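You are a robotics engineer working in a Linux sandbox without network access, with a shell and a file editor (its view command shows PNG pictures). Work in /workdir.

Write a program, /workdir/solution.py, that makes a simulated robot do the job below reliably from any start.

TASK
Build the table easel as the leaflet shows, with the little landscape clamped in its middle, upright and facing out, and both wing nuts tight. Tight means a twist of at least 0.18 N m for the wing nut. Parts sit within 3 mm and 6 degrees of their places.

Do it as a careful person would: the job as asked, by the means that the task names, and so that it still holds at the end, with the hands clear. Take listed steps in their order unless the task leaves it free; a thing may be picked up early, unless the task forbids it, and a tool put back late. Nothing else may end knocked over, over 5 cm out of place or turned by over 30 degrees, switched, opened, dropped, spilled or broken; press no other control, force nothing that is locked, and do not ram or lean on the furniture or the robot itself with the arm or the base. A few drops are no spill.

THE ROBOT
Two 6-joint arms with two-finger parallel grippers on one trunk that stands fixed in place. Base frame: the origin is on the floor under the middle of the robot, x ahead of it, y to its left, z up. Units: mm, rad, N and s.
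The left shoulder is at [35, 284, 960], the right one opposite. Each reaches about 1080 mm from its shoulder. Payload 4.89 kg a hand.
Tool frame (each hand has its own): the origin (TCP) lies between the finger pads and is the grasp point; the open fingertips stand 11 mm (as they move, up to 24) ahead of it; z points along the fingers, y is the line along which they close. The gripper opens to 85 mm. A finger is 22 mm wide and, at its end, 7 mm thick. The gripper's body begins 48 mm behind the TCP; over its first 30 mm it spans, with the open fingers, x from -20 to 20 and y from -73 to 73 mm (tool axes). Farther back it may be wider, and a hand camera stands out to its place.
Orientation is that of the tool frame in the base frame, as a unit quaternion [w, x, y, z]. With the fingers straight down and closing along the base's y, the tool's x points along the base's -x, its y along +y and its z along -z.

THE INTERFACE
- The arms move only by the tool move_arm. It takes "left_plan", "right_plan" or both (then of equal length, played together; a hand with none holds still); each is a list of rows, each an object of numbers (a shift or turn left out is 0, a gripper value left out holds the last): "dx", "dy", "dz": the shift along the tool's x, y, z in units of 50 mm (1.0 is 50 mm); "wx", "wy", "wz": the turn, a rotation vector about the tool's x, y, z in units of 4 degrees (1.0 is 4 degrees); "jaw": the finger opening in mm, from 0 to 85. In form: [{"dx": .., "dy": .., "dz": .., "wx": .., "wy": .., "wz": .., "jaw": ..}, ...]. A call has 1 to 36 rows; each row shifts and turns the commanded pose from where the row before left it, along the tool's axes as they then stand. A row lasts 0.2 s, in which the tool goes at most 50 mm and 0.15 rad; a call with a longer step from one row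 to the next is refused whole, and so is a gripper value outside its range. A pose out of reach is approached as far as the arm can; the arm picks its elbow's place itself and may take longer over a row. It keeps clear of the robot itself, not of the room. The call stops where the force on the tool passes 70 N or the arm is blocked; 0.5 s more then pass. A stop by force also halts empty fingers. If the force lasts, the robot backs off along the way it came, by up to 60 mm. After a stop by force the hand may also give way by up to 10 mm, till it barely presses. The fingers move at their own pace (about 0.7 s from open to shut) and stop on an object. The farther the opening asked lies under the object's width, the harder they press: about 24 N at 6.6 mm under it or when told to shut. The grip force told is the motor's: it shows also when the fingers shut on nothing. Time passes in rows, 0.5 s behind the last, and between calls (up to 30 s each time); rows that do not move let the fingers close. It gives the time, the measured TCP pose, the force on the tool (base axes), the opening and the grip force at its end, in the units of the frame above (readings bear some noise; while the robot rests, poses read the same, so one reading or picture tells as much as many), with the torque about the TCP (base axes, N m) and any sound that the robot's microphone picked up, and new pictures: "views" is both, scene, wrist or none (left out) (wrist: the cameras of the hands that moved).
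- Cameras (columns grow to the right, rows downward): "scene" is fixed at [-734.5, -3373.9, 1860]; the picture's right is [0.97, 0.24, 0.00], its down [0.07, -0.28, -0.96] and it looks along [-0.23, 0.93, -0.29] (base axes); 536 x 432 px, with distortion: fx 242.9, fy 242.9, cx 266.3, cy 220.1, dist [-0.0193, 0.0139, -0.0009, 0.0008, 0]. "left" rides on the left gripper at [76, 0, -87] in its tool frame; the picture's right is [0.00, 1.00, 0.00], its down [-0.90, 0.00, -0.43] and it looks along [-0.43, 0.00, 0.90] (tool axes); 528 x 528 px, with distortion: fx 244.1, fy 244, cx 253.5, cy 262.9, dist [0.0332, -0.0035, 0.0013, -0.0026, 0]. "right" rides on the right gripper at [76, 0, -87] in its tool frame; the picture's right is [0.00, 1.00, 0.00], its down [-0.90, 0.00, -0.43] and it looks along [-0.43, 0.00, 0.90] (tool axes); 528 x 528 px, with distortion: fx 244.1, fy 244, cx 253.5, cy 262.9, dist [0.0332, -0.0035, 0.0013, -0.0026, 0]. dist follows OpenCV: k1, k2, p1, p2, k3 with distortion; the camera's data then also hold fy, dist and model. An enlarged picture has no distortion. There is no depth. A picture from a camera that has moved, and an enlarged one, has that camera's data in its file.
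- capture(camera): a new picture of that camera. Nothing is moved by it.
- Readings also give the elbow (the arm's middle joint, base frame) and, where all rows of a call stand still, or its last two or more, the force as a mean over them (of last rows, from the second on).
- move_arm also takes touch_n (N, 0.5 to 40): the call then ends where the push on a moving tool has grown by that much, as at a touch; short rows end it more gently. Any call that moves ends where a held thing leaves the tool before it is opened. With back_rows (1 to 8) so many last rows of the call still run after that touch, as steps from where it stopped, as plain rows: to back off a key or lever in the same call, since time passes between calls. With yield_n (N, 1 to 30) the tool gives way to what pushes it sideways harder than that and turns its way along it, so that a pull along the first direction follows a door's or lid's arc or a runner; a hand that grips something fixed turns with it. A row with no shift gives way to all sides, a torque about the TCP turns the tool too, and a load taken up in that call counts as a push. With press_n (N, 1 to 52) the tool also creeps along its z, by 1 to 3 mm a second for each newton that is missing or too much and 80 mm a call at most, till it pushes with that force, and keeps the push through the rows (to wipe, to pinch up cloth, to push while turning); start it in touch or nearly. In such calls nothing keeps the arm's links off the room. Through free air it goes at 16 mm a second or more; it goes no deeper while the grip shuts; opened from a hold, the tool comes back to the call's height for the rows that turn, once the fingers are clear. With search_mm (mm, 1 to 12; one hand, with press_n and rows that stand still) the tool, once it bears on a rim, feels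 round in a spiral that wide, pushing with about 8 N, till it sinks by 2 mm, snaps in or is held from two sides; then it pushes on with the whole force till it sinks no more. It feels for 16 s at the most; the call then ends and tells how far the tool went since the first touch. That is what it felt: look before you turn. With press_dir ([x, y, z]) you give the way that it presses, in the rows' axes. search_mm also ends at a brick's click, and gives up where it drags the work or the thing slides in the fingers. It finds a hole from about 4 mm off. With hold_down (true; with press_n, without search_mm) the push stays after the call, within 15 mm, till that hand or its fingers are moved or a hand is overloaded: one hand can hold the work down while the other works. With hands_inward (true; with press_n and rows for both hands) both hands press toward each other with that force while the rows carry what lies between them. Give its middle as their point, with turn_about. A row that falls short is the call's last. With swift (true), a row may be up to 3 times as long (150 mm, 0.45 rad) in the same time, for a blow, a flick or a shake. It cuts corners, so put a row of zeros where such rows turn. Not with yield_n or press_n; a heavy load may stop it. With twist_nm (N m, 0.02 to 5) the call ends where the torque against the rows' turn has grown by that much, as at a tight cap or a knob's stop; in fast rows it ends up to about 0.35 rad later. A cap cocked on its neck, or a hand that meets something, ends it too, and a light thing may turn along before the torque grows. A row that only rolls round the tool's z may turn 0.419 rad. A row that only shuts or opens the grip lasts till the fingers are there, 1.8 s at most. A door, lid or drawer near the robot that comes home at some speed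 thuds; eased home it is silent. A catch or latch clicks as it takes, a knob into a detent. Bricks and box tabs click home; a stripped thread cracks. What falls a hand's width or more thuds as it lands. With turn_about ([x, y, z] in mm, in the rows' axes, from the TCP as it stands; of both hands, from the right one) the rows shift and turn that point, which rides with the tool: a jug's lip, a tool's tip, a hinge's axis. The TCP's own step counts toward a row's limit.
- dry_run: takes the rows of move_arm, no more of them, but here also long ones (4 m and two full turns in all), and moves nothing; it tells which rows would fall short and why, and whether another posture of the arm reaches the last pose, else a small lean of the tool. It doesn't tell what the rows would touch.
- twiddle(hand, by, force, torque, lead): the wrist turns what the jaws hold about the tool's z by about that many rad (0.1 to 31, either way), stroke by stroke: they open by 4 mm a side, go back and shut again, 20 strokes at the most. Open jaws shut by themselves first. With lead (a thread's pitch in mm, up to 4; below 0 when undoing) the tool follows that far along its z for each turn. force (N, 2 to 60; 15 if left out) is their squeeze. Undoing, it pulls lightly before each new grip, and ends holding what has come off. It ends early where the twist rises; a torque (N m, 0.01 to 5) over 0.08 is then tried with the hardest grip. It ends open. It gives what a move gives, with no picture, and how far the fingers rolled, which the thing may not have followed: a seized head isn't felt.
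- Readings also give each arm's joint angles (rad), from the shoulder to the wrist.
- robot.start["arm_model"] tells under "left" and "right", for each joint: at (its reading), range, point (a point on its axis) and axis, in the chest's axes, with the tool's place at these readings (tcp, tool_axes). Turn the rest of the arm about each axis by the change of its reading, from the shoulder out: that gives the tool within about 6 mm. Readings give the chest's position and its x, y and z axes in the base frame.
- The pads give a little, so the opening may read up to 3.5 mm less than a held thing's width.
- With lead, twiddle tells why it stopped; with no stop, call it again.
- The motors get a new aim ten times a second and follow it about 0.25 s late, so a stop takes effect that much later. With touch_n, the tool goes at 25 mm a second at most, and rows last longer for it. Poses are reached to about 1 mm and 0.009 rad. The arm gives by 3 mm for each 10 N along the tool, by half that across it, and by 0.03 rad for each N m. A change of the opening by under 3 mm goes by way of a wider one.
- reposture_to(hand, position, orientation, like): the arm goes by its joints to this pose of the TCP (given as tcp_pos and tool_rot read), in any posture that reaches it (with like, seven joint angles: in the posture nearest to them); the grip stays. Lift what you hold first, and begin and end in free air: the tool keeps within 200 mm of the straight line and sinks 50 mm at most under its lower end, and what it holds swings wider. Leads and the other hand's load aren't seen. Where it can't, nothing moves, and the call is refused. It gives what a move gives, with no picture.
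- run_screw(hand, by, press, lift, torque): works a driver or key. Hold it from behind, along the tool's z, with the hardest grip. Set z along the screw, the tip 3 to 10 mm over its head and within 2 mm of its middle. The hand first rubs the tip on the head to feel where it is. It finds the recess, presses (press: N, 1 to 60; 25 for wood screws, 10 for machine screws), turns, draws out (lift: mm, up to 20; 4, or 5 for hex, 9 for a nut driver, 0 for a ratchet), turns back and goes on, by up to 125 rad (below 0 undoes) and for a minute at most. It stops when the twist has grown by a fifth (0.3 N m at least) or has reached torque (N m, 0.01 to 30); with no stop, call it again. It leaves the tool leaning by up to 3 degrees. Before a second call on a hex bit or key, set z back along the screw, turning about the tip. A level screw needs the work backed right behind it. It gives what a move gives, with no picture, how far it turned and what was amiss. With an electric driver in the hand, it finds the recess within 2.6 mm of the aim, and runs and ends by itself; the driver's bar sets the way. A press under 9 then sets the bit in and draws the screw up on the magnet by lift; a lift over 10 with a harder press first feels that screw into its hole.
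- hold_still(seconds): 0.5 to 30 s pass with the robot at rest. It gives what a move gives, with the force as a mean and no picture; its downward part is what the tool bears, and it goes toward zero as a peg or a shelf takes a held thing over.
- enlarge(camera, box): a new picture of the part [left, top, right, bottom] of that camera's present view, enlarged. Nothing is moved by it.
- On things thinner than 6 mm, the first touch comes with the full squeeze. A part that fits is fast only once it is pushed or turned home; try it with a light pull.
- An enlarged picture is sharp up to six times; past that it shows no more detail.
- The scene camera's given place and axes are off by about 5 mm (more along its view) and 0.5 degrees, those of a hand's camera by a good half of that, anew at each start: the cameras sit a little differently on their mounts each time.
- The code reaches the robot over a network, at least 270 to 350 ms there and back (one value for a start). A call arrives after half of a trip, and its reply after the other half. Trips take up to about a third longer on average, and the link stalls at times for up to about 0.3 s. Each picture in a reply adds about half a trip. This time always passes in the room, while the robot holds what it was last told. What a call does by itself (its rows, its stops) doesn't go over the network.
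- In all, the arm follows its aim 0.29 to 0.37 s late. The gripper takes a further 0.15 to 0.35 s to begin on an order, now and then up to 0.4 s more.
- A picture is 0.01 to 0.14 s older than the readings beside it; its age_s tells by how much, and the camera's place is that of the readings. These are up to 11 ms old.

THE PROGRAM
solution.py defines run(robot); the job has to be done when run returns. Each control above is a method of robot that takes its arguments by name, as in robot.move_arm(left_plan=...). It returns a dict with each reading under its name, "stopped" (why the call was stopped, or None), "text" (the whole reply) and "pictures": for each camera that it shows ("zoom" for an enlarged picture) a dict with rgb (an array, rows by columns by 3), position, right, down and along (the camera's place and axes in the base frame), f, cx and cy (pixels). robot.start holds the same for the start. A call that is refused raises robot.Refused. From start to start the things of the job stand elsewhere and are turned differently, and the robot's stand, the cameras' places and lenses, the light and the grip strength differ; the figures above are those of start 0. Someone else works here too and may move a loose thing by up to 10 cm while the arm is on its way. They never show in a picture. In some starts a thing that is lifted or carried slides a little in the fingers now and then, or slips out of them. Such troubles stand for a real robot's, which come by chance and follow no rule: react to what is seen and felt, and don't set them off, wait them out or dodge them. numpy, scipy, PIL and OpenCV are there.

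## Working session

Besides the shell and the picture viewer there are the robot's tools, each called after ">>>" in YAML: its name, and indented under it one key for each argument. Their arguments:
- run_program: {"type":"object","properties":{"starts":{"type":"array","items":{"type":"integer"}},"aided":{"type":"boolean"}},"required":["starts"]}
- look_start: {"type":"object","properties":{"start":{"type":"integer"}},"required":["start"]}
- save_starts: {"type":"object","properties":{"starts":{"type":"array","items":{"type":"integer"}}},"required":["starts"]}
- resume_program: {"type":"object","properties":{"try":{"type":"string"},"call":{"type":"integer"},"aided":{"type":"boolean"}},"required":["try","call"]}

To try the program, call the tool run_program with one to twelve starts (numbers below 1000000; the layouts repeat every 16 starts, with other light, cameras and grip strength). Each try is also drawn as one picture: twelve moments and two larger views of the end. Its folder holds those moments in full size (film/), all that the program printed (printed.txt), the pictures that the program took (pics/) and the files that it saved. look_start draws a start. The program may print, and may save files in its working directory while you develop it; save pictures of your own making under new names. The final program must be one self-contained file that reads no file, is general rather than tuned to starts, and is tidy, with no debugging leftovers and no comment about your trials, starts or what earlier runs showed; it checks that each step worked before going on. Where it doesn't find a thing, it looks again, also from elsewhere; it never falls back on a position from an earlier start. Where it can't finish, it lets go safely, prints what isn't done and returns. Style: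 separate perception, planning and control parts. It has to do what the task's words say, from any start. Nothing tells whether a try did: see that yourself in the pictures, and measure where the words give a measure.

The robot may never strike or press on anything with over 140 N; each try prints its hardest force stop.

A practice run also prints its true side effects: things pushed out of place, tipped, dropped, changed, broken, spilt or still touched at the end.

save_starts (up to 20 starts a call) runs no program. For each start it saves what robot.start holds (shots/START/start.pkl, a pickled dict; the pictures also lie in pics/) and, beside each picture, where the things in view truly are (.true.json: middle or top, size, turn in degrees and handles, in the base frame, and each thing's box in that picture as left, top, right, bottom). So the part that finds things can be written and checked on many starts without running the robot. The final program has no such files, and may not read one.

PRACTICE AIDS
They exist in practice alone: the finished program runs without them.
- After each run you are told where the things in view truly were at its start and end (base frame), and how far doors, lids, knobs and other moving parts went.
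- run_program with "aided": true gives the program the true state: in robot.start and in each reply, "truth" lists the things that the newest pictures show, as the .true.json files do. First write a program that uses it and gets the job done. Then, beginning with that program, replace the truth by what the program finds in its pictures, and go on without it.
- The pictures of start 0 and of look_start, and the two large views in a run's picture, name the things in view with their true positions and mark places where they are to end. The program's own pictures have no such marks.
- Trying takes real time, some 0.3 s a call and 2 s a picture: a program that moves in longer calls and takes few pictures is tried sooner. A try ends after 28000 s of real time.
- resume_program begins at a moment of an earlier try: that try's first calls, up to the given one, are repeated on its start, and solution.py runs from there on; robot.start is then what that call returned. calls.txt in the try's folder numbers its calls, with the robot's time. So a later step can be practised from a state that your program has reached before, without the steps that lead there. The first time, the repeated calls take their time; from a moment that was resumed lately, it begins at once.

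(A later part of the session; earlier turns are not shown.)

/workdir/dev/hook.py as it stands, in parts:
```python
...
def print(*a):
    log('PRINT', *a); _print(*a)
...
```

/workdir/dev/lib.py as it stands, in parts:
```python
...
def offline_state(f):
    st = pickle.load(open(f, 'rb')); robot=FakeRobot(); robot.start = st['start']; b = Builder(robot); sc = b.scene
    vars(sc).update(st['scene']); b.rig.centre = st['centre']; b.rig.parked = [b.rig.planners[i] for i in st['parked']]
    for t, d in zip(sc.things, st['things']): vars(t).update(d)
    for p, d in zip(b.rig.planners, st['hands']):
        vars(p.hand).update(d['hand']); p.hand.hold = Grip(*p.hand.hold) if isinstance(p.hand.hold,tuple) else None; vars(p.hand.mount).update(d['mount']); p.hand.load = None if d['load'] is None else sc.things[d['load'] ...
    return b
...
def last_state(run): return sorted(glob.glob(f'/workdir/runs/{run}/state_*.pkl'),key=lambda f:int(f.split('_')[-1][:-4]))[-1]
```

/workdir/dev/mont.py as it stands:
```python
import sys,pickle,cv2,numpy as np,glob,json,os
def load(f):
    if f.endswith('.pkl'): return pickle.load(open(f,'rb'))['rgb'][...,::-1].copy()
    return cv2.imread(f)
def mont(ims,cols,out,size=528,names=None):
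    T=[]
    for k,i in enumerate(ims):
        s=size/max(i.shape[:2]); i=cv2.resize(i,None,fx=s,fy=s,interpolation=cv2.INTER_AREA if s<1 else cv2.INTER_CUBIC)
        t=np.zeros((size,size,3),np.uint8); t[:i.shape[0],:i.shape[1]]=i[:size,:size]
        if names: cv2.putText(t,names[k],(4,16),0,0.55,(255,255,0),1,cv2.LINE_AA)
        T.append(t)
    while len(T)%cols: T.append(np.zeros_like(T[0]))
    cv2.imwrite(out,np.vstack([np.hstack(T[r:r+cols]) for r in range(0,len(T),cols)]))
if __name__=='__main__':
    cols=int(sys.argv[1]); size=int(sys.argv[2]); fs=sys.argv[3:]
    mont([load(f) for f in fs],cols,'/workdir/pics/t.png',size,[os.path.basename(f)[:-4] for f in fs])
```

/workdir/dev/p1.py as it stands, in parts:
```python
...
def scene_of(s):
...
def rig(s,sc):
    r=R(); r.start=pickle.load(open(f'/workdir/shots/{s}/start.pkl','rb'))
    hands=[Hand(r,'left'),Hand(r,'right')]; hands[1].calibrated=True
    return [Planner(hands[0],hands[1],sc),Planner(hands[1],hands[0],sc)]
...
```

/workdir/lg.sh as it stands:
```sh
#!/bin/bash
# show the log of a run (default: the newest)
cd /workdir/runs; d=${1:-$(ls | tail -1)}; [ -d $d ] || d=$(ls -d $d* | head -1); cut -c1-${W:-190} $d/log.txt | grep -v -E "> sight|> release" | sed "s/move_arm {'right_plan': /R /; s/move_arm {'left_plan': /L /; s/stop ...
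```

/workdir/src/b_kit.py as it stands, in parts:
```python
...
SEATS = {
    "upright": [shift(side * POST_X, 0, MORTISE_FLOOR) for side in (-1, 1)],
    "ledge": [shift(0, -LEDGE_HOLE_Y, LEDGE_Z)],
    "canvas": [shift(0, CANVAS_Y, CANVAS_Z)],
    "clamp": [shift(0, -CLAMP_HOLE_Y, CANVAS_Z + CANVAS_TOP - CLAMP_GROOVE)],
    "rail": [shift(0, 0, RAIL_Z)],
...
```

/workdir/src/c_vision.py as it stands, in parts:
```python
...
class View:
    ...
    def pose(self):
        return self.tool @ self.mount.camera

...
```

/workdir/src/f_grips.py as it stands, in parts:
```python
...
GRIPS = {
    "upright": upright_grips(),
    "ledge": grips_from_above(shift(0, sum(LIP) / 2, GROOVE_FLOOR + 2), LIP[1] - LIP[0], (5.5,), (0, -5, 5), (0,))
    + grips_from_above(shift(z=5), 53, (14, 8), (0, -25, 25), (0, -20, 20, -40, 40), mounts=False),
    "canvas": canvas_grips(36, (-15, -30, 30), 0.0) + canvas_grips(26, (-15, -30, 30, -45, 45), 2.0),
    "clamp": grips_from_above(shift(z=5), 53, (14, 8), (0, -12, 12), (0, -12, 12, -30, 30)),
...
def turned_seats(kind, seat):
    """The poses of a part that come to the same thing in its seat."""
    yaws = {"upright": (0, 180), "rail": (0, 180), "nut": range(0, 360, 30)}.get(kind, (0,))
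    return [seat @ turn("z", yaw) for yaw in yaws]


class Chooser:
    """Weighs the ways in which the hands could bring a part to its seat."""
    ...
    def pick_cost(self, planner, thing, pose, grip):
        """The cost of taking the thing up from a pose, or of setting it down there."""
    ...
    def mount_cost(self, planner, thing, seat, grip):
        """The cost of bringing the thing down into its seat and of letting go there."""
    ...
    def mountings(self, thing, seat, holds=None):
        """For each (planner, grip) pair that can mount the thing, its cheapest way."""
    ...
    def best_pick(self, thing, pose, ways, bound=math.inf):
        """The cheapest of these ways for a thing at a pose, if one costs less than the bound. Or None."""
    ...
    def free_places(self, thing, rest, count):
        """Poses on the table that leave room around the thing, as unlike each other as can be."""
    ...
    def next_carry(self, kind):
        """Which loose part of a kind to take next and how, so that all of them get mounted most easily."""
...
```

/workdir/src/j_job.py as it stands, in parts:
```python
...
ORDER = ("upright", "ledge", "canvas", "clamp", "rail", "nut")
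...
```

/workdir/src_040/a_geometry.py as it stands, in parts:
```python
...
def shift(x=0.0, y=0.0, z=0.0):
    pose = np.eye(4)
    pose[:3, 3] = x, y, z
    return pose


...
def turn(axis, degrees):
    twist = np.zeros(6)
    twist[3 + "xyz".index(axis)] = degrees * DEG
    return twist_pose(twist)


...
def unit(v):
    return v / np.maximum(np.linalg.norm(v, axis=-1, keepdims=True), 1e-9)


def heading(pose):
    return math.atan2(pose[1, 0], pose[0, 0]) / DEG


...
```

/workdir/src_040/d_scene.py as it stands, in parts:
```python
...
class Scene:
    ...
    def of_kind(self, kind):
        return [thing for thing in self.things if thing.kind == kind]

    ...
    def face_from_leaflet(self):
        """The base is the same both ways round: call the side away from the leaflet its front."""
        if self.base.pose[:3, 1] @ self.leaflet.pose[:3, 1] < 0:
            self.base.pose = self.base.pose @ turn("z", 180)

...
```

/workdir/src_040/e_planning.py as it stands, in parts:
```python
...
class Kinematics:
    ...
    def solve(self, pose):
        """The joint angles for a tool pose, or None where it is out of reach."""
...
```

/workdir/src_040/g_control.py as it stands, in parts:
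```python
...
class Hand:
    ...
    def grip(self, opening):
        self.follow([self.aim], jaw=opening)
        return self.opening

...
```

>>> run_program:
  starts: [116,117,118,119,120,122,123,124,125,126,127,129]
  aided: true

```text
start 116: the program ran to its end; ended at 694 s after 261 calls; force stops 0; side effects: none; picture: runs/041_start116/film.png
truly, at the start (base frame, mm): easel base middle [745.0, 93.0, 741.0], turned -142.0 degrees; easel upright middle [511.0, 83.0, 727.0], turned -46.0 degrees; easel upright middle [499.0, 175.0, 727.0], turned -43.0 degrees; dark easel ledge middle [643.0, -38.0, 735.0], turned -44.0 degrees; little landscape middle [899.0, -90.0, 791.0], turned -32.0 degrees; pale easel clamp middle [845.0, -157.0, 732.0], turned -51.0 degrees; head rail middle [761.0, -217.0, 727.0], turned -47.0 degrees; wing nut middle [685.0, -292.0, 729.0], turned 22.0 degrees; brass thumb nut middle [829.0, -349.0, 735.0], turned -45.0 degrees; leaflet middle [868.0, 289.0, 853.0], turned -45.0 degrees; brass thumb nut middle [866.0, -386.0, 735.0], turned -45.0 degrees; fibre washer middle [903.0, -423.0, 739.0], turned -45.0 degrees; fittings board middle [885.0, -406.0, 728.0], turned -45.0 degrees; orange oil study middle [965.0, -348.0, 776.0], turned -45.0 degrees; fibre washer middle [939.0, -459.0, 739.0], turned -45.0 degrees; green oil study middle [990.0, -322.0, 776.0], turned -45.0 degrees
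truly, at the end (base frame, mm): easel base middle [747.0, 95.0, 741.0], turned -142.0 degrees; easel upright middle [704.0, 61.0, 859.0], turned -142.0 degrees; easel upright middle [790.0, 128.0, 859.0], turned -142.0 degrees; dark easel ledge middle [555.0, 33.0, 735.0], turned -50.0 degrees; little landscape middle [899.0, -90.0, 791.0], turned -32.0 degrees; pale easel clamp middle [845.0, -157.0, 732.0], turned -51.0 degrees; head rail middle [761.0, -217.0, 727.0], turned -47.0 degrees; wing nut middle [685.0, -292.0, 729.0], turned 22.0 degrees; canvas holder middle [899.0, -90.0, 730.0], turned -32.0 degrees; leaflet middle [868.0, 289.0, 853.0], turned -45.0 degrees
the ledge slipped out of the fingers
the ledge slipped out of the fingers
<run_path>.Trouble: the ledge could not be mounted
calls 261 cpu 223 real 1216

start 117: the program ran to its end; ended at 431 s after 144 calls; force stops 0; side effects: none; picture: runs/041_start117/film.png
truly, at the start (base frame, mm): easel base middle [696.0, 44.0, 741.0], turned -41.0 degrees; easel upright middle [503.0, 71.0, 727.0], turned -42.0 degrees; easel upright middle [509.0, 207.0, 727.0], turned -40.0 degrees; dark easel ledge middle [573.0, -97.0, 735.0], turned -56.0 degrees; little landscape middle [920.0, -102.0, 791.0], turned -56.0 degrees; pale easel clamp middle [813.0, -146.0, 732.0], turned -50.0 degrees; head rail middle [765.0, -248.0, 727.0], turned -59.0 degrees; wing nut middle [885.0, -262.0, 729.0], turned -13.0 degrees; wing nut middle [751.0, -329.0, 729.0], turned -16.0 degrees; leaflet middle [912.0, 263.0, 853.0], turned -47.0 degrees; brass thumb nut middle [829.0, -349.0, 735.0], turned -45.0 degrees; brass thumb nut middle [866.0, -387.0, 735.0], turned -45.0 degrees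; fittings board middle [885.0, -406.0, 728.0], turned -45.0 degrees; fibre washer middle [903.0, -424.0, 739.0], turned -45.0 degrees; orange oil study middle [965.0, -348.0, 776.0], turned -45.0 degrees; fibre washer middle [938.0, -459.0, 739.0], turned -45.0 degrees
truly, at the end (base frame, mm): easel base middle [693.0, 45.0, 741.0], turned -41.0 degrees; easel upright middle [652.0, 81.0, 859.0], turned -41.0 degrees; easel upright middle [734.0, 8.0, 859.0], turned 138.0 degrees; dark easel ledge middle [687.0, 39.0, 797.0], turned -42.0 degrees; little landscape middle [796.0, -148.0, 809.0], turned -55.0 degrees; pale easel clamp middle [813.0, -146.0, 732.0], turned -50.0 degrees; head rail middle [765.0, -248.0, 727.0], turned -59.0 degrees; wing nut middle [885.0, -262.0, 729.0], turned -13.0 degrees; wing nut middle [751.0, -329.0, 729.0], turned -16.0 degrees; brass thumb nut middle [829.0, -349.0, 735.0], turned -45.0 degrees; canvas holder middle [920.0, -102.0, 730.0], turned -56.0 degrees
truly, parts that move: pedal bin lid turns from 0 (shut) to 94 (open) degrees: -0 at the start, -0 to -0 on the way, -0 at the end
the canvas slipped out of the fingers
[[796.0, -148.0, 809.0], -55.0, 0, [744.0, 874.0]]
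calls 144 cpu 120 real 860

start 118: the program ran to its end; ended at 338 s after 111 calls; force stops 0; side effects: none; picture: runs/041_start118/film.png
truly, at the start (base frame, mm): easel base middle [700.0, 43.0, 741.0], turned -49.0 degrees; easel upright middle [522.0, 101.0, 727.0], turned -47.0 degrees; easel upright middle [511.0, 196.0, 727.0], turned -50.0 degrees; dark easel ledge middle [570.0, -55.0, 735.0], turned -52.0 degrees; little landscape middle [909.0, -76.0, 791.0], turned -26.0 degrees; pale easel clamp middle [791.0, -173.0, 732.0], turned -44.0 degrees; head rail middle [719.0, -232.0, 727.0], turned 144.0 degrees; wing nut middle [563.0, -169.0, 729.0], turned 2.0 degrees; wing nut middle [867.0, -304.0, 729.0], turned -24.0 degrees; leaflet middle [905.0, 209.0, 853.0], turned -57.0 degrees; brass thumb nut middle [829.0, -349.0, 735.0], turned -45.0 degrees; brass thumb nut middle [866.0, -386.0, 735.0], turned -45.0 degrees
truly, at the end (base frame, mm): easel base middle [699.0, 42.0, 741.0], turned -49.0 degrees; easel upright middle [663.0, 83.0, 859.0], turned -49.0 degrees; easel upright middle [736.0, 0.0, 859.0], turned -49.0 degrees; dark easel ledge middle [693.0, 36.0, 797.0], turned -49.0 degrees; little landscape middle [828.0, -198.0, 752.0], turned 19.0 degrees; pale easel clamp middle [791.0, -173.0, 732.0], turned -44.0 degrees; head rail middle [719.0, -232.0, 727.0], turned 144.0 degrees; wing nut middle [563.0, -169.0, 729.0], turned 2.0 degrees; wing nut middle [867.0, -304.0, 729.0], turned -24.0 degrees; brass thumb nut middle [829.0, -349.0, 735.0], turned -45.0 degrees; canvas holder middle [909.0, -76.0, 730.0], turned -26.0 degrees
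the canvas slipped out of the fingers
[[828.0, -198.0, 752.0], 19.0, 90, [744.0, 760.0]]
calls 111 cpu 94 real 743

start 119: the program ran to its end; ended at 345 s after 110 calls; force stops 0; side effects: none; picture: runs/041_start119/film.png
truly, at the start (base frame, mm): easel base middle [684.0, 37.0, 741.0], turned -51.0 degrees; easel upright middle [552.0, 126.0, 727.0], turned -46.0 degrees; easel upright middle [523.0, 215.0, 727.0], turned -51.0 degrees; dark easel ledge middle [469.0, -66.0, 735.0], turned -45.0 degrees; little landscape middle [910.0, -64.0, 791.0], turned -44.0 degrees; pale easel clamp middle [857.0, -172.0, 732.0], turned -61.0 degrees; head rail middle [695.0, -171.0, 727.0], turned -141.0 degrees; wing nut middle [555.0, -13.0, 729.0], turned -41.0 degrees; wing nut middle [775.0, -228.0, 729.0], turned -28.0 degrees; leaflet middle [908.0, 179.0, 853.0], turned -38.0 degrees; brass thumb nut middle [829.0, -349.0, 735.0], turned -45.0 degrees; brass thumb nut middle [866.0, -387.0, 735.0], turned -45.0 degrees; fittings board middle [885.0, -406.0, 728.0], turned -45.0 degrees; fibre washer middle [903.0, -424.0, 739.0], turned -45.0 degrees; orange oil study middle [965.0, -348.0, 776.0], turned -45.0 degrees; canvas holder middle [910.0, -64.0, 730.0], turned -44.0 degrees
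truly, at the end (base frame, mm): easel base middle [683.0, 37.0, 741.0], turned -51.0 degrees; easel upright middle [649.0, 80.0, 859.0], turned -51.0 degrees; easel upright middle [718.0, -6.0, 859.0], turned -51.0 degrees; dark easel ledge middle [677.0, 31.0, 797.0], turned -51.0 degrees; little landscape middle [582.0, -63.0, 740.0], turned -70.0 degrees; pale easel clamp middle [857.0, -172.0, 732.0], turned -61.0 degrees; head rail middle [695.0, -171.0, 727.0], turned -141.0 degrees; wing nut middle [556.0, -14.0, 730.0], turned -42.0 degrees; wing nut middle [775.0, -228.0, 729.0], turned -28.0 degrees
the canvas slipped out of the fingers
[[582.0, -63.0, 740.0], -70.0, 90, [720.0, 761.0]]
calls 110 cpu 94 real 756

start 120: the program ran to its end; ended at 1976 s after 334 calls; force stops 0; side effects: te ledge on the floor; picture: runs/041_start120/film.png
truly, at the start (base frame, mm): easel base middle [524.0, -506.0, 741.0], turned -91.0 degrees; easel upright middle [448.0, -367.0, 727.0], turned -90.0 degrees; easel upright middle [481.0, -297.0, 727.0], turned -99.0 degrees; dark easel ledge middle [325.0, -508.0, 735.0], turned 108.0 degrees; little landscape middle [578.0, -719.0, 791.0], turned -89.0 degrees; pale easel clamp middle [474.0, -724.0, 732.0], turned 87.0 degrees; head rail middle [376.0, -763.0, 727.0], turned -99.0 degrees; wing nut middle [316.0, -820.0, 729.0], turned 18.0 degrees; wing nut middle [302.0, -720.0, 729.0], turned 124.0 degrees; brass thumb nut middle [339.0, -936.0, 735.0], turned -90.0 degrees; brass thumb nut middle [339.0, -883.0, 735.0], turned -90.0 degrees; fibre washer middle [339.0, -988.0, 739.0], turned -90.0 degrees; fittings board middle [339.0, -963.0, 728.0], turned -90.0 degrees; fibre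 washer middle [339.0, -1038.0, 739.0], turned -90.0 degrees; orange oil study middle [436.0, -978.0, 776.0], turned -90.0 degrees; green oil study middle [472.0, -978.0, 776.0], turned -90.0 degrees
truly, at the end (base frame, mm): easel base middle [514.0, -523.0, 741.0], turned -91.0 degrees; easel upright middle [515.0, -468.0, 859.0], turned -91.0 degrees; easel upright middle [513.0, -578.0, 859.0], turned -91.0 degrees; dark easel ledge middle [236.0, -144.0, 15.0], turned 60.0 degrees; little landscape middle [578.0, -719.0, 791.0], turned -89.0 degrees; pale easel clamp middle [474.0, -724.0, 732.0], turned 87.0 degrees; head rail middle [376.0, -763.0, 727.0], turned -99.0 degrees; wing nut middle [316.0, -820.0, 729.0], turned 18.0 degrees; wing nut middle [302.0, -720.0, 729.0], turned 124.0 degrees; purple oil study middle [508.0, -978.0, 776.0], turned -90.0 degrees; green oil study middle [472.0, -978.0, 776.0], turned -90.0 degrees; red oil study middle [544.0, -978.0, 776.0], turned -90.0 degrees; orange oil study middle [436.0, -978.0, 776.0], turned -90.0 degrees; blue oil study middle [580.0, -978.0, 776.0], turned -90.0 degrees; yellow oil study middle [616.0, -978.0, 776.0], turned -90.0 degrees; drying holder middle [524.0, -978.0, 731.0], turned -90.0 degrees
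the easel was not where it had been
the ledge slipped out of the fingers
the ledge is lost
the ledge is lost
the ledge is lost
the ledge is lost
the ledge is lost
<run_path>.Trouble: the ledge could not be mounted
calls 334 cpu 1604 real 3646

start 122: the program ran to its end; ended at 436 s after 140 calls; force stops 0; side effects: none; picture: runs/041_start122/film.png
truly, at the start (base frame, mm): easel base middle [691.0, 38.0, 741.0], turned -36.0 degrees; easel upright middle [544.0, 121.0, 727.0], turned -46.0 degrees; easel upright middle [544.0, 223.0, 727.0], turned -41.0 degrees; dark easel ledge middle [555.0, -95.0, 735.0], turned 140.0 degrees; little landscape middle [930.0, -62.0, 791.0], turned -38.0 degrees; pale easel clamp middle [812.0, -142.0, 732.0], turned -45.0 degrees; head rail middle [777.0, -249.0, 727.0], turned -65.0 degrees; wing nut middle [835.0, -64.0, 729.0], turned -88.0 degrees; wing nut middle [656.0, -246.0, 729.0], turned 67.0 degrees; brass thumb nut middle [829.0, -349.0, 735.0], turned -45.0 degrees; brass thumb nut middle [866.0, -386.0, 735.0], turned -45.0 degrees; fittings board middle [885.0, -406.0, 728.0], turned -45.0 degrees; fibre washer middle [903.0, -423.0, 739.0], turned -45.0 degrees; orange oil study middle [965.0, -348.0, 776.0], turned -45.0 degrees; fibre washer middle [939.0, -459.0, 739.0], turned -45.0 degrees; green oil study middle [990.0, -322.0, 776.0], turned -45.0 degrees
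truly, at the end (base frame, mm): easel base middle [695.0, 36.0, 741.0], turned -35.0 degrees; easel upright middle [650.0, 67.0, 859.0], turned -35.0 degrees; easel upright middle [740.0, 4.0, 859.0], turned 145.0 degrees; dark easel ledge middle [691.0, 28.0, 797.0], turned -35.0 degrees; little landscape middle [912.0, -16.0, 754.0], turned -52.0 degrees; pale easel clamp middle [812.0, -142.0, 732.0], turned -45.0 degrees; head rail middle [777.0, -249.0, 727.0], turned -65.0 degrees; wing nut middle [835.0, -64.0, 729.0], turned -88.0 degrees; wing nut middle [656.0, -246.0, 729.0], turned 67.0 degrees; brass thumb nut middle [829.0, -349.0, 735.0], turned -45.0 degrees; brass thumb nut middle [866.0, -386.0, 735.0], turned -45.0 degrees
the canvas slipped out of the fingers
[[912.0, -16.0, 754.0], -52.0, 95, [736.0, 773.0]]
calls 140 cpu 114 real 848

start 123: the program ran to its end; ended at 439 s after 140 calls; force stops 0; side effects: none; picture: runs/041_start123/film.png
truly, at the start (base frame, mm): easel base middle [449.0, -446.0, 741.0], turned -88.0 degrees; easel upright middle [401.0, -296.0, 727.0], turned -89.0 degrees; easel upright middle [460.0, -232.0, 727.0], turned -89.0 degrees; dark easel ledge middle [245.0, -440.0, 735.0], turned -88.0 degrees; little landscape middle [596.0, -621.0, 791.0], turned -80.0 degrees; pale easel clamp middle [458.0, -715.0, 732.0], turned -76.0 degrees; head rail middle [317.0, -714.0, 727.0], turned -104.0 degrees; wing nut middle [319.0, -595.0, 729.0], turned 161.0 degrees; wing nut middle [231.0, -733.0, 729.0], turned 144.0 degrees; fibre washer middle [289.0, -938.0, 739.0], turned -90.0 degrees; brass thumb nut middle [289.0, -886.0, 735.0], turned -90.0 degrees; fibre washer middle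 [289.0, -988.0, 739.0], turned -90.0 degrees; fittings board middle [289.0, -913.0, 728.0], turned -90.0 degrees; brass thumb nut middle [289.0, -833.0, 735.0], turned -90.0 degrees; orange oil study middle [386.0, -928.0, 776.0], turned -90.0 degrees; green oil study middle [422.0, -928.0, 776.0], turned -90.0 degrees
truly, at the end (base frame, mm): easel base middle [449.0, -448.0, 741.0], turned -88.0 degrees; easel upright middle [448.0, -393.0, 859.0], turned -88.0 degrees; easel upright middle [451.0, -503.0, 859.0], turned 92.0 degrees; dark easel ledge middle [441.0, -449.0, 797.0], turned -88.0 degrees; little landscape middle [521.0, -563.0, 769.0], turned -101.0 degrees; pale easel clamp middle [458.0, -715.0, 732.0], turned -76.0 degrees; head rail middle [317.0, -714.0, 727.0], turned -104.0 degrees; wing nut middle [319.0, -595.0, 729.0], turned 161.0 degrees; wing nut middle [231.0, -733.0, 729.0], turned 144.0 degrees
the canvas slipped out of the fingers
[[521.0, -563.0, 769.0], -101.0, 48, [719.0, 818.0]]
calls 140 cpu 113 real 898

start 124: the program ran to its end; ended at 411 s after 130 calls; force stops 0; side effects: none; picture: runs/041_start124/film.png
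truly, at the start (base frame, mm): easel base middle [687.0, 57.0, 741.0], turned -41.0 degrees; easel upright middle [544.0, 123.0, 727.0], turned -44.0 degrees; easel upright middle [553.0, 218.0, 727.0], turned -46.0 degrees; dark easel ledge middle [589.0, -88.0, 735.0], turned -40.0 degrees; little landscape middle [955.0, -35.0, 791.0], turned -48.0 degrees; pale easel clamp middle [867.0, -150.0, 732.0], turned -48.0 degrees; head rail middle [762.0, -221.0, 727.0], turned -42.0 degrees; wing nut middle [734.0, -307.0, 729.0], turned -133.0 degrees; wing nut middle [845.0, -39.0, 729.0], turned -38.0 degrees; leaflet middle [914.0, 223.0, 853.0], turned -47.0 degrees
truly, at the end (base frame, mm): easel base middle [690.0, 56.0, 741.0], turned -41.0 degrees; easel upright middle [732.0, 20.0, 859.0], turned -41.0 degrees; easel upright middle [649.0, 93.0, 859.0], turned 139.0 degrees; dark easel ledge middle [685.0, 49.0, 797.0], turned -41.0 degrees; little landscape middle [887.0, 65.0, 796.0], turned -43.0 degrees; pale easel clamp middle [867.0, -150.0, 732.0], turned -48.0 degrees; head rail middle [762.0, -221.0, 727.0], turned -42.0 degrees; wing nut middle [734.0, -307.0, 729.0], turned -133.0 degrees; wing nut middle [845.0, -39.0, 729.0], turned -38.0 degrees; leaflet middle [914.0, 223.0, 853.0], turned -47.0 degrees
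the canvas slipped out of the fingers
[[887.0, 65.0, 796.0], -43.0, 7, [720.0, 872.0]]
calls 130 cpu 110 real 831

start 125: the program ran to its end; ended at 396 s after 125 calls; force stops 0; side effects: none; picture: runs/041_start125/film.png
truly, at the start (base frame, mm): easel base middle [706.0, 46.0, 741.0], turned 32.0 degrees; easel upright middle [560.0, 125.0, 727.0], turned -43.0 degrees; easel upright middle [445.0, 139.0, 727.0], turned -46.0 degrees; dark easel ledge middle [582.0, -123.0, 735.0], turned -41.0 degrees; little landscape middle [942.0, -65.0, 791.0], turned -33.0 degrees; pale easel clamp middle [825.0, -162.0, 732.0], turned -46.0 degrees; head rail middle [745.0, -244.0, 727.0], turned -49.0 degrees; wing nut middle [704.0, -284.0, 729.0], turned -158.0 degrees; wing nut middle [751.0, -368.0, 729.0], turned -27.0 degrees; leaflet middle [875.0, 244.0, 853.0], turned -40.0 degrees; brass thumb nut middle [829.0, -349.0, 735.0], turned -45.0 degrees; brass thumb nut middle [866.0, -386.0, 735.0], turned -45.0 degrees; fittings board middle [885.0, -406.0, 728.0], turned -45.0 degrees; fibre washer middle [903.0, -423.0, 739.0], turned -45.0 degrees; orange oil study middle [965.0, -348.0, 776.0], turned -45.0 degrees; fibre washer middle [939.0, -459.0, 739.0], turned -45.0 degrees
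truly, at the end (base frame, mm): easel base middle [705.0, 44.0, 741.0], turned 31.0 degrees; easel upright middle [658.0, 16.0, 859.0], turned 31.0 degrees; easel upright middle [752.0, 72.0, 859.0], turned 31.0 degrees; dark easel ledge middle [710.0, 37.0, 797.0], turned 31.0 degrees; little landscape middle [716.0, -155.0, 785.0], turned -33.0 degrees; pale easel clamp middle [825.0, -162.0, 732.0], turned -46.0 degrees; head rail middle [745.0, -244.0, 727.0], turned -49.0 degrees; leaflet middle [875.0, 244.0, 853.0], turned -40.0 degrees
the upright slipped out of the fingers
the canvas slipped out of the fingers
[[716.0, -155.0, 785.0], -33.0, 0, [720.0, 850.0]]
calls 125 cpu 110 real 819

start 126: the program ran to its end; ended at 438 s after 145 calls; force stops 0; side effects: none; picture: runs/041_start126/film.png
truly, at the start (base frame, mm): easel base middle [425.0, -508.0, 741.0], turned 104.0 degrees; easel upright middle [370.0, -347.0, 727.0], turned -90.0 degrees; easel upright middle [315.0, -295.0, 727.0], turned -91.0 degrees; dark easel ledge middle [262.0, -606.0, 735.0], turned -90.0 degrees; little landscape middle [484.0, -735.0, 791.0], turned -90.0 degrees; pale easel clamp middle [365.0, -787.0, 732.0], turned -116.0 degrees; wing nut middle [188.0, -663.0, 729.0], turned 102.0 degrees; wing nut middle [182.0, -767.0, 729.0], turned -65.0 degrees; orange oil study middle [336.0, -978.0, 776.0], turned -90.0 degrees; brass thumb nut middle [239.0, -936.0, 735.0], turned -90.0 degrees; brass thumb nut middle [239.0, -883.0, 735.0], turned -90.0 degrees; fibre washer middle [239.0, -988.0, 739.0], turned -90.0 degrees; green oil study middle [372.0, -978.0, 776.0], turned -90.0 degrees; fittings board middle [239.0, -963.0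, 728.0], turned -90.0 degrees; fibre washer middle [239.0, -1038.0, 739.0], turned -90.0 degrees; purple oil study middle [408.0, -978.0, 776.0], turned -90.0 degrees
truly, at the end (base frame, mm): easel base middle [425.0, -507.0, 741.0], turned 104.0 degrees; easel upright middle [438.0, -560.0, 859.0], turned 104.0 degrees; easel upright middle [412.0, -453.0, 859.0], turned 104.0 degrees; dark easel ledge middle [417.0, -508.0, 797.0], turned -76.0 degrees; little landscape middle [574.0, -651.0, 743.0], turned -87.0 degrees; pale easel clamp middle [365.0, -787.0, 732.0], turned -116.0 degrees; head rail middle [548.0, -734.0, 727.0], turned 98.0 degrees
the canvas slipped out of the fingers
[[574.0, -651.0, 743.0], -87.0, 104, [720.0, 767.0]]
calls 145 cpu 127 real 897

start 127: the program ran to its end; ended at 396 s after 134 calls; force stops 0; side effects: none; picture: runs/041_start127/film.png
truly, at the start (base frame, mm): easel base middle [476.0, -500.0, 741.0], turned -90.0 degrees; easel upright middle [415.0, -353.0, 727.0], turned -88.0 degrees; easel upright middle [402.0, -277.0, 727.0], turned -87.0 degrees; dark easel ledge middle [283.0, -529.0, 735.0], turned -69.0 degrees; little landscape middle [568.0, -762.0, 791.0], turned -81.0 degrees; pale easel clamp middle [457.0, -715.0, 732.0], turned -116.0 degrees; head rail middle [237.0, -752.0, 727.0], turned 79.0 degrees; wing nut middle [335.0, -742.0, 729.0], turned -59.0 degrees; wing nut middle [426.0, -839.0, 729.0], turned -103.0 degrees; brass thumb nut middle [289.0, -936.0, 735.0], turned -90.0 degrees; brass thumb nut middle [289.0, -883.0, 735.0], turned -90.0 degrees; fibre washer middle [289.0, -988.0, 739.0], turned -90.0 degrees; orange oil study middle [386.0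, -978.0, 776.0], turned -90.0 degrees; fittings board middle [289.0, -963.0, 728.0], turned -90.0 degrees; fibre washer middle [289.0, -1038.0, 739.0], turned -90.0 degrees; green oil study middle [422.0, -978.0, 776.0], turned -90.0 degrees
truly, at the end (base frame, mm): easel base middle [476.0, -498.0, 741.0], turned -90.0 degrees; easel upright middle [476.0, -443.0, 859.0], turned 90.0 degrees; easel upright middle [476.0, -553.0, 859.0], turned 90.0 degrees; dark easel ledge middle [468.0, -498.0, 797.0], turned -90.0 degrees; little landscape middle [604.0, -623.0, 742.0], turned -93.0 degrees; pale easel clamp middle [457.0, -715.0, 732.0], turned -116.0 degrees; head rail middle [237.0, -752.0, 727.0], turned 79.0 degrees; wing nut middle [426.0, -839.0, 729.0], turned -103.0 degrees
the canvas slipped out of the fingers
[[604.0, -623.0, 742.0], -93.0, 103, [720.0, 764.0]]
calls 134 cpu 108 real 818

start 129: the program ran to its end; ended at 330 s after 109 calls; force stops 0; side effects: none; picture: runs/041_start129/film.png
truly, at the start (base frame, mm): easel base middle [667.0, 28.0, 741.0], turned -50.0 degrees; easel upright middle [522.0, 99.0, 727.0], turned -44.0 degrees; easel upright middle [504.0, 182.0, 727.0], turned -41.0 degrees; dark easel ledge middle [562.0, -115.0, 735.0], turned -48.0 degrees; little landscape middle [864.0, -86.0, 791.0], turned -42.0 degrees; pale easel clamp middle [847.0, -192.0, 732.0], turned -47.0 degrees; head rail middle [748.0, -216.0, 727.0], turned -44.0 degrees; wing nut middle [827.0, 74.0, 729.0], turned 33.0 degrees; wing nut middle [694.0, -272.0, 729.0], turned 174.0 degrees; brass thumb nut middle [829.0, -349.0, 735.0], turned -45.0 degrees; brass thumb nut middle [866.0, -387.0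, 735.0], turned -45.0 degrees; orange oil study middle [965.0, -348.0, 776.0], turned -45.0 degrees; fittings board middle [885.0, -406.0, 728.0], turned -45.0 degrees; fibre washer middle [903.0, -424.0, 739.0], turned -45.0 degrees; green oil study middle [990.0, -322.0, 776.0], turned -45.0 degrees; canvas holder middle [864.0, -86.0, 730.0], turned -42.0 degrees
truly, at the end (base frame, mm): easel base middle [667.0, 28.0, 741.0], turned -49.0 degrees; easel upright middle [632.0, 70.0, 859.0], turned -49.0 degrees; easel upright middle [703.0, -14.0, 859.0], turned -49.0 degrees; dark easel ledge middle [661.0, 22.0, 797.0], turned -49.0 degrees; little landscape middle [870.0, -52.0, 747.0], turned -28.0 degrees; pale easel clamp middle [847.0, -192.0, 732.0], turned -47.0 degrees; head rail middle [748.0, -216.0, 727.0], turned -44.0 degrees; wing nut middle [827.0, 74.0, 729.0], turned 33.0 degrees; wing nut middle [694.0, -272.0, 729.0], turned 174.0 degrees
the canvas slipped out of the fingers
[[870.0, -52.0, 747.0], -28.0, 103, [720.0, 774.0]]
calls 109 cpu 102 real 767
```

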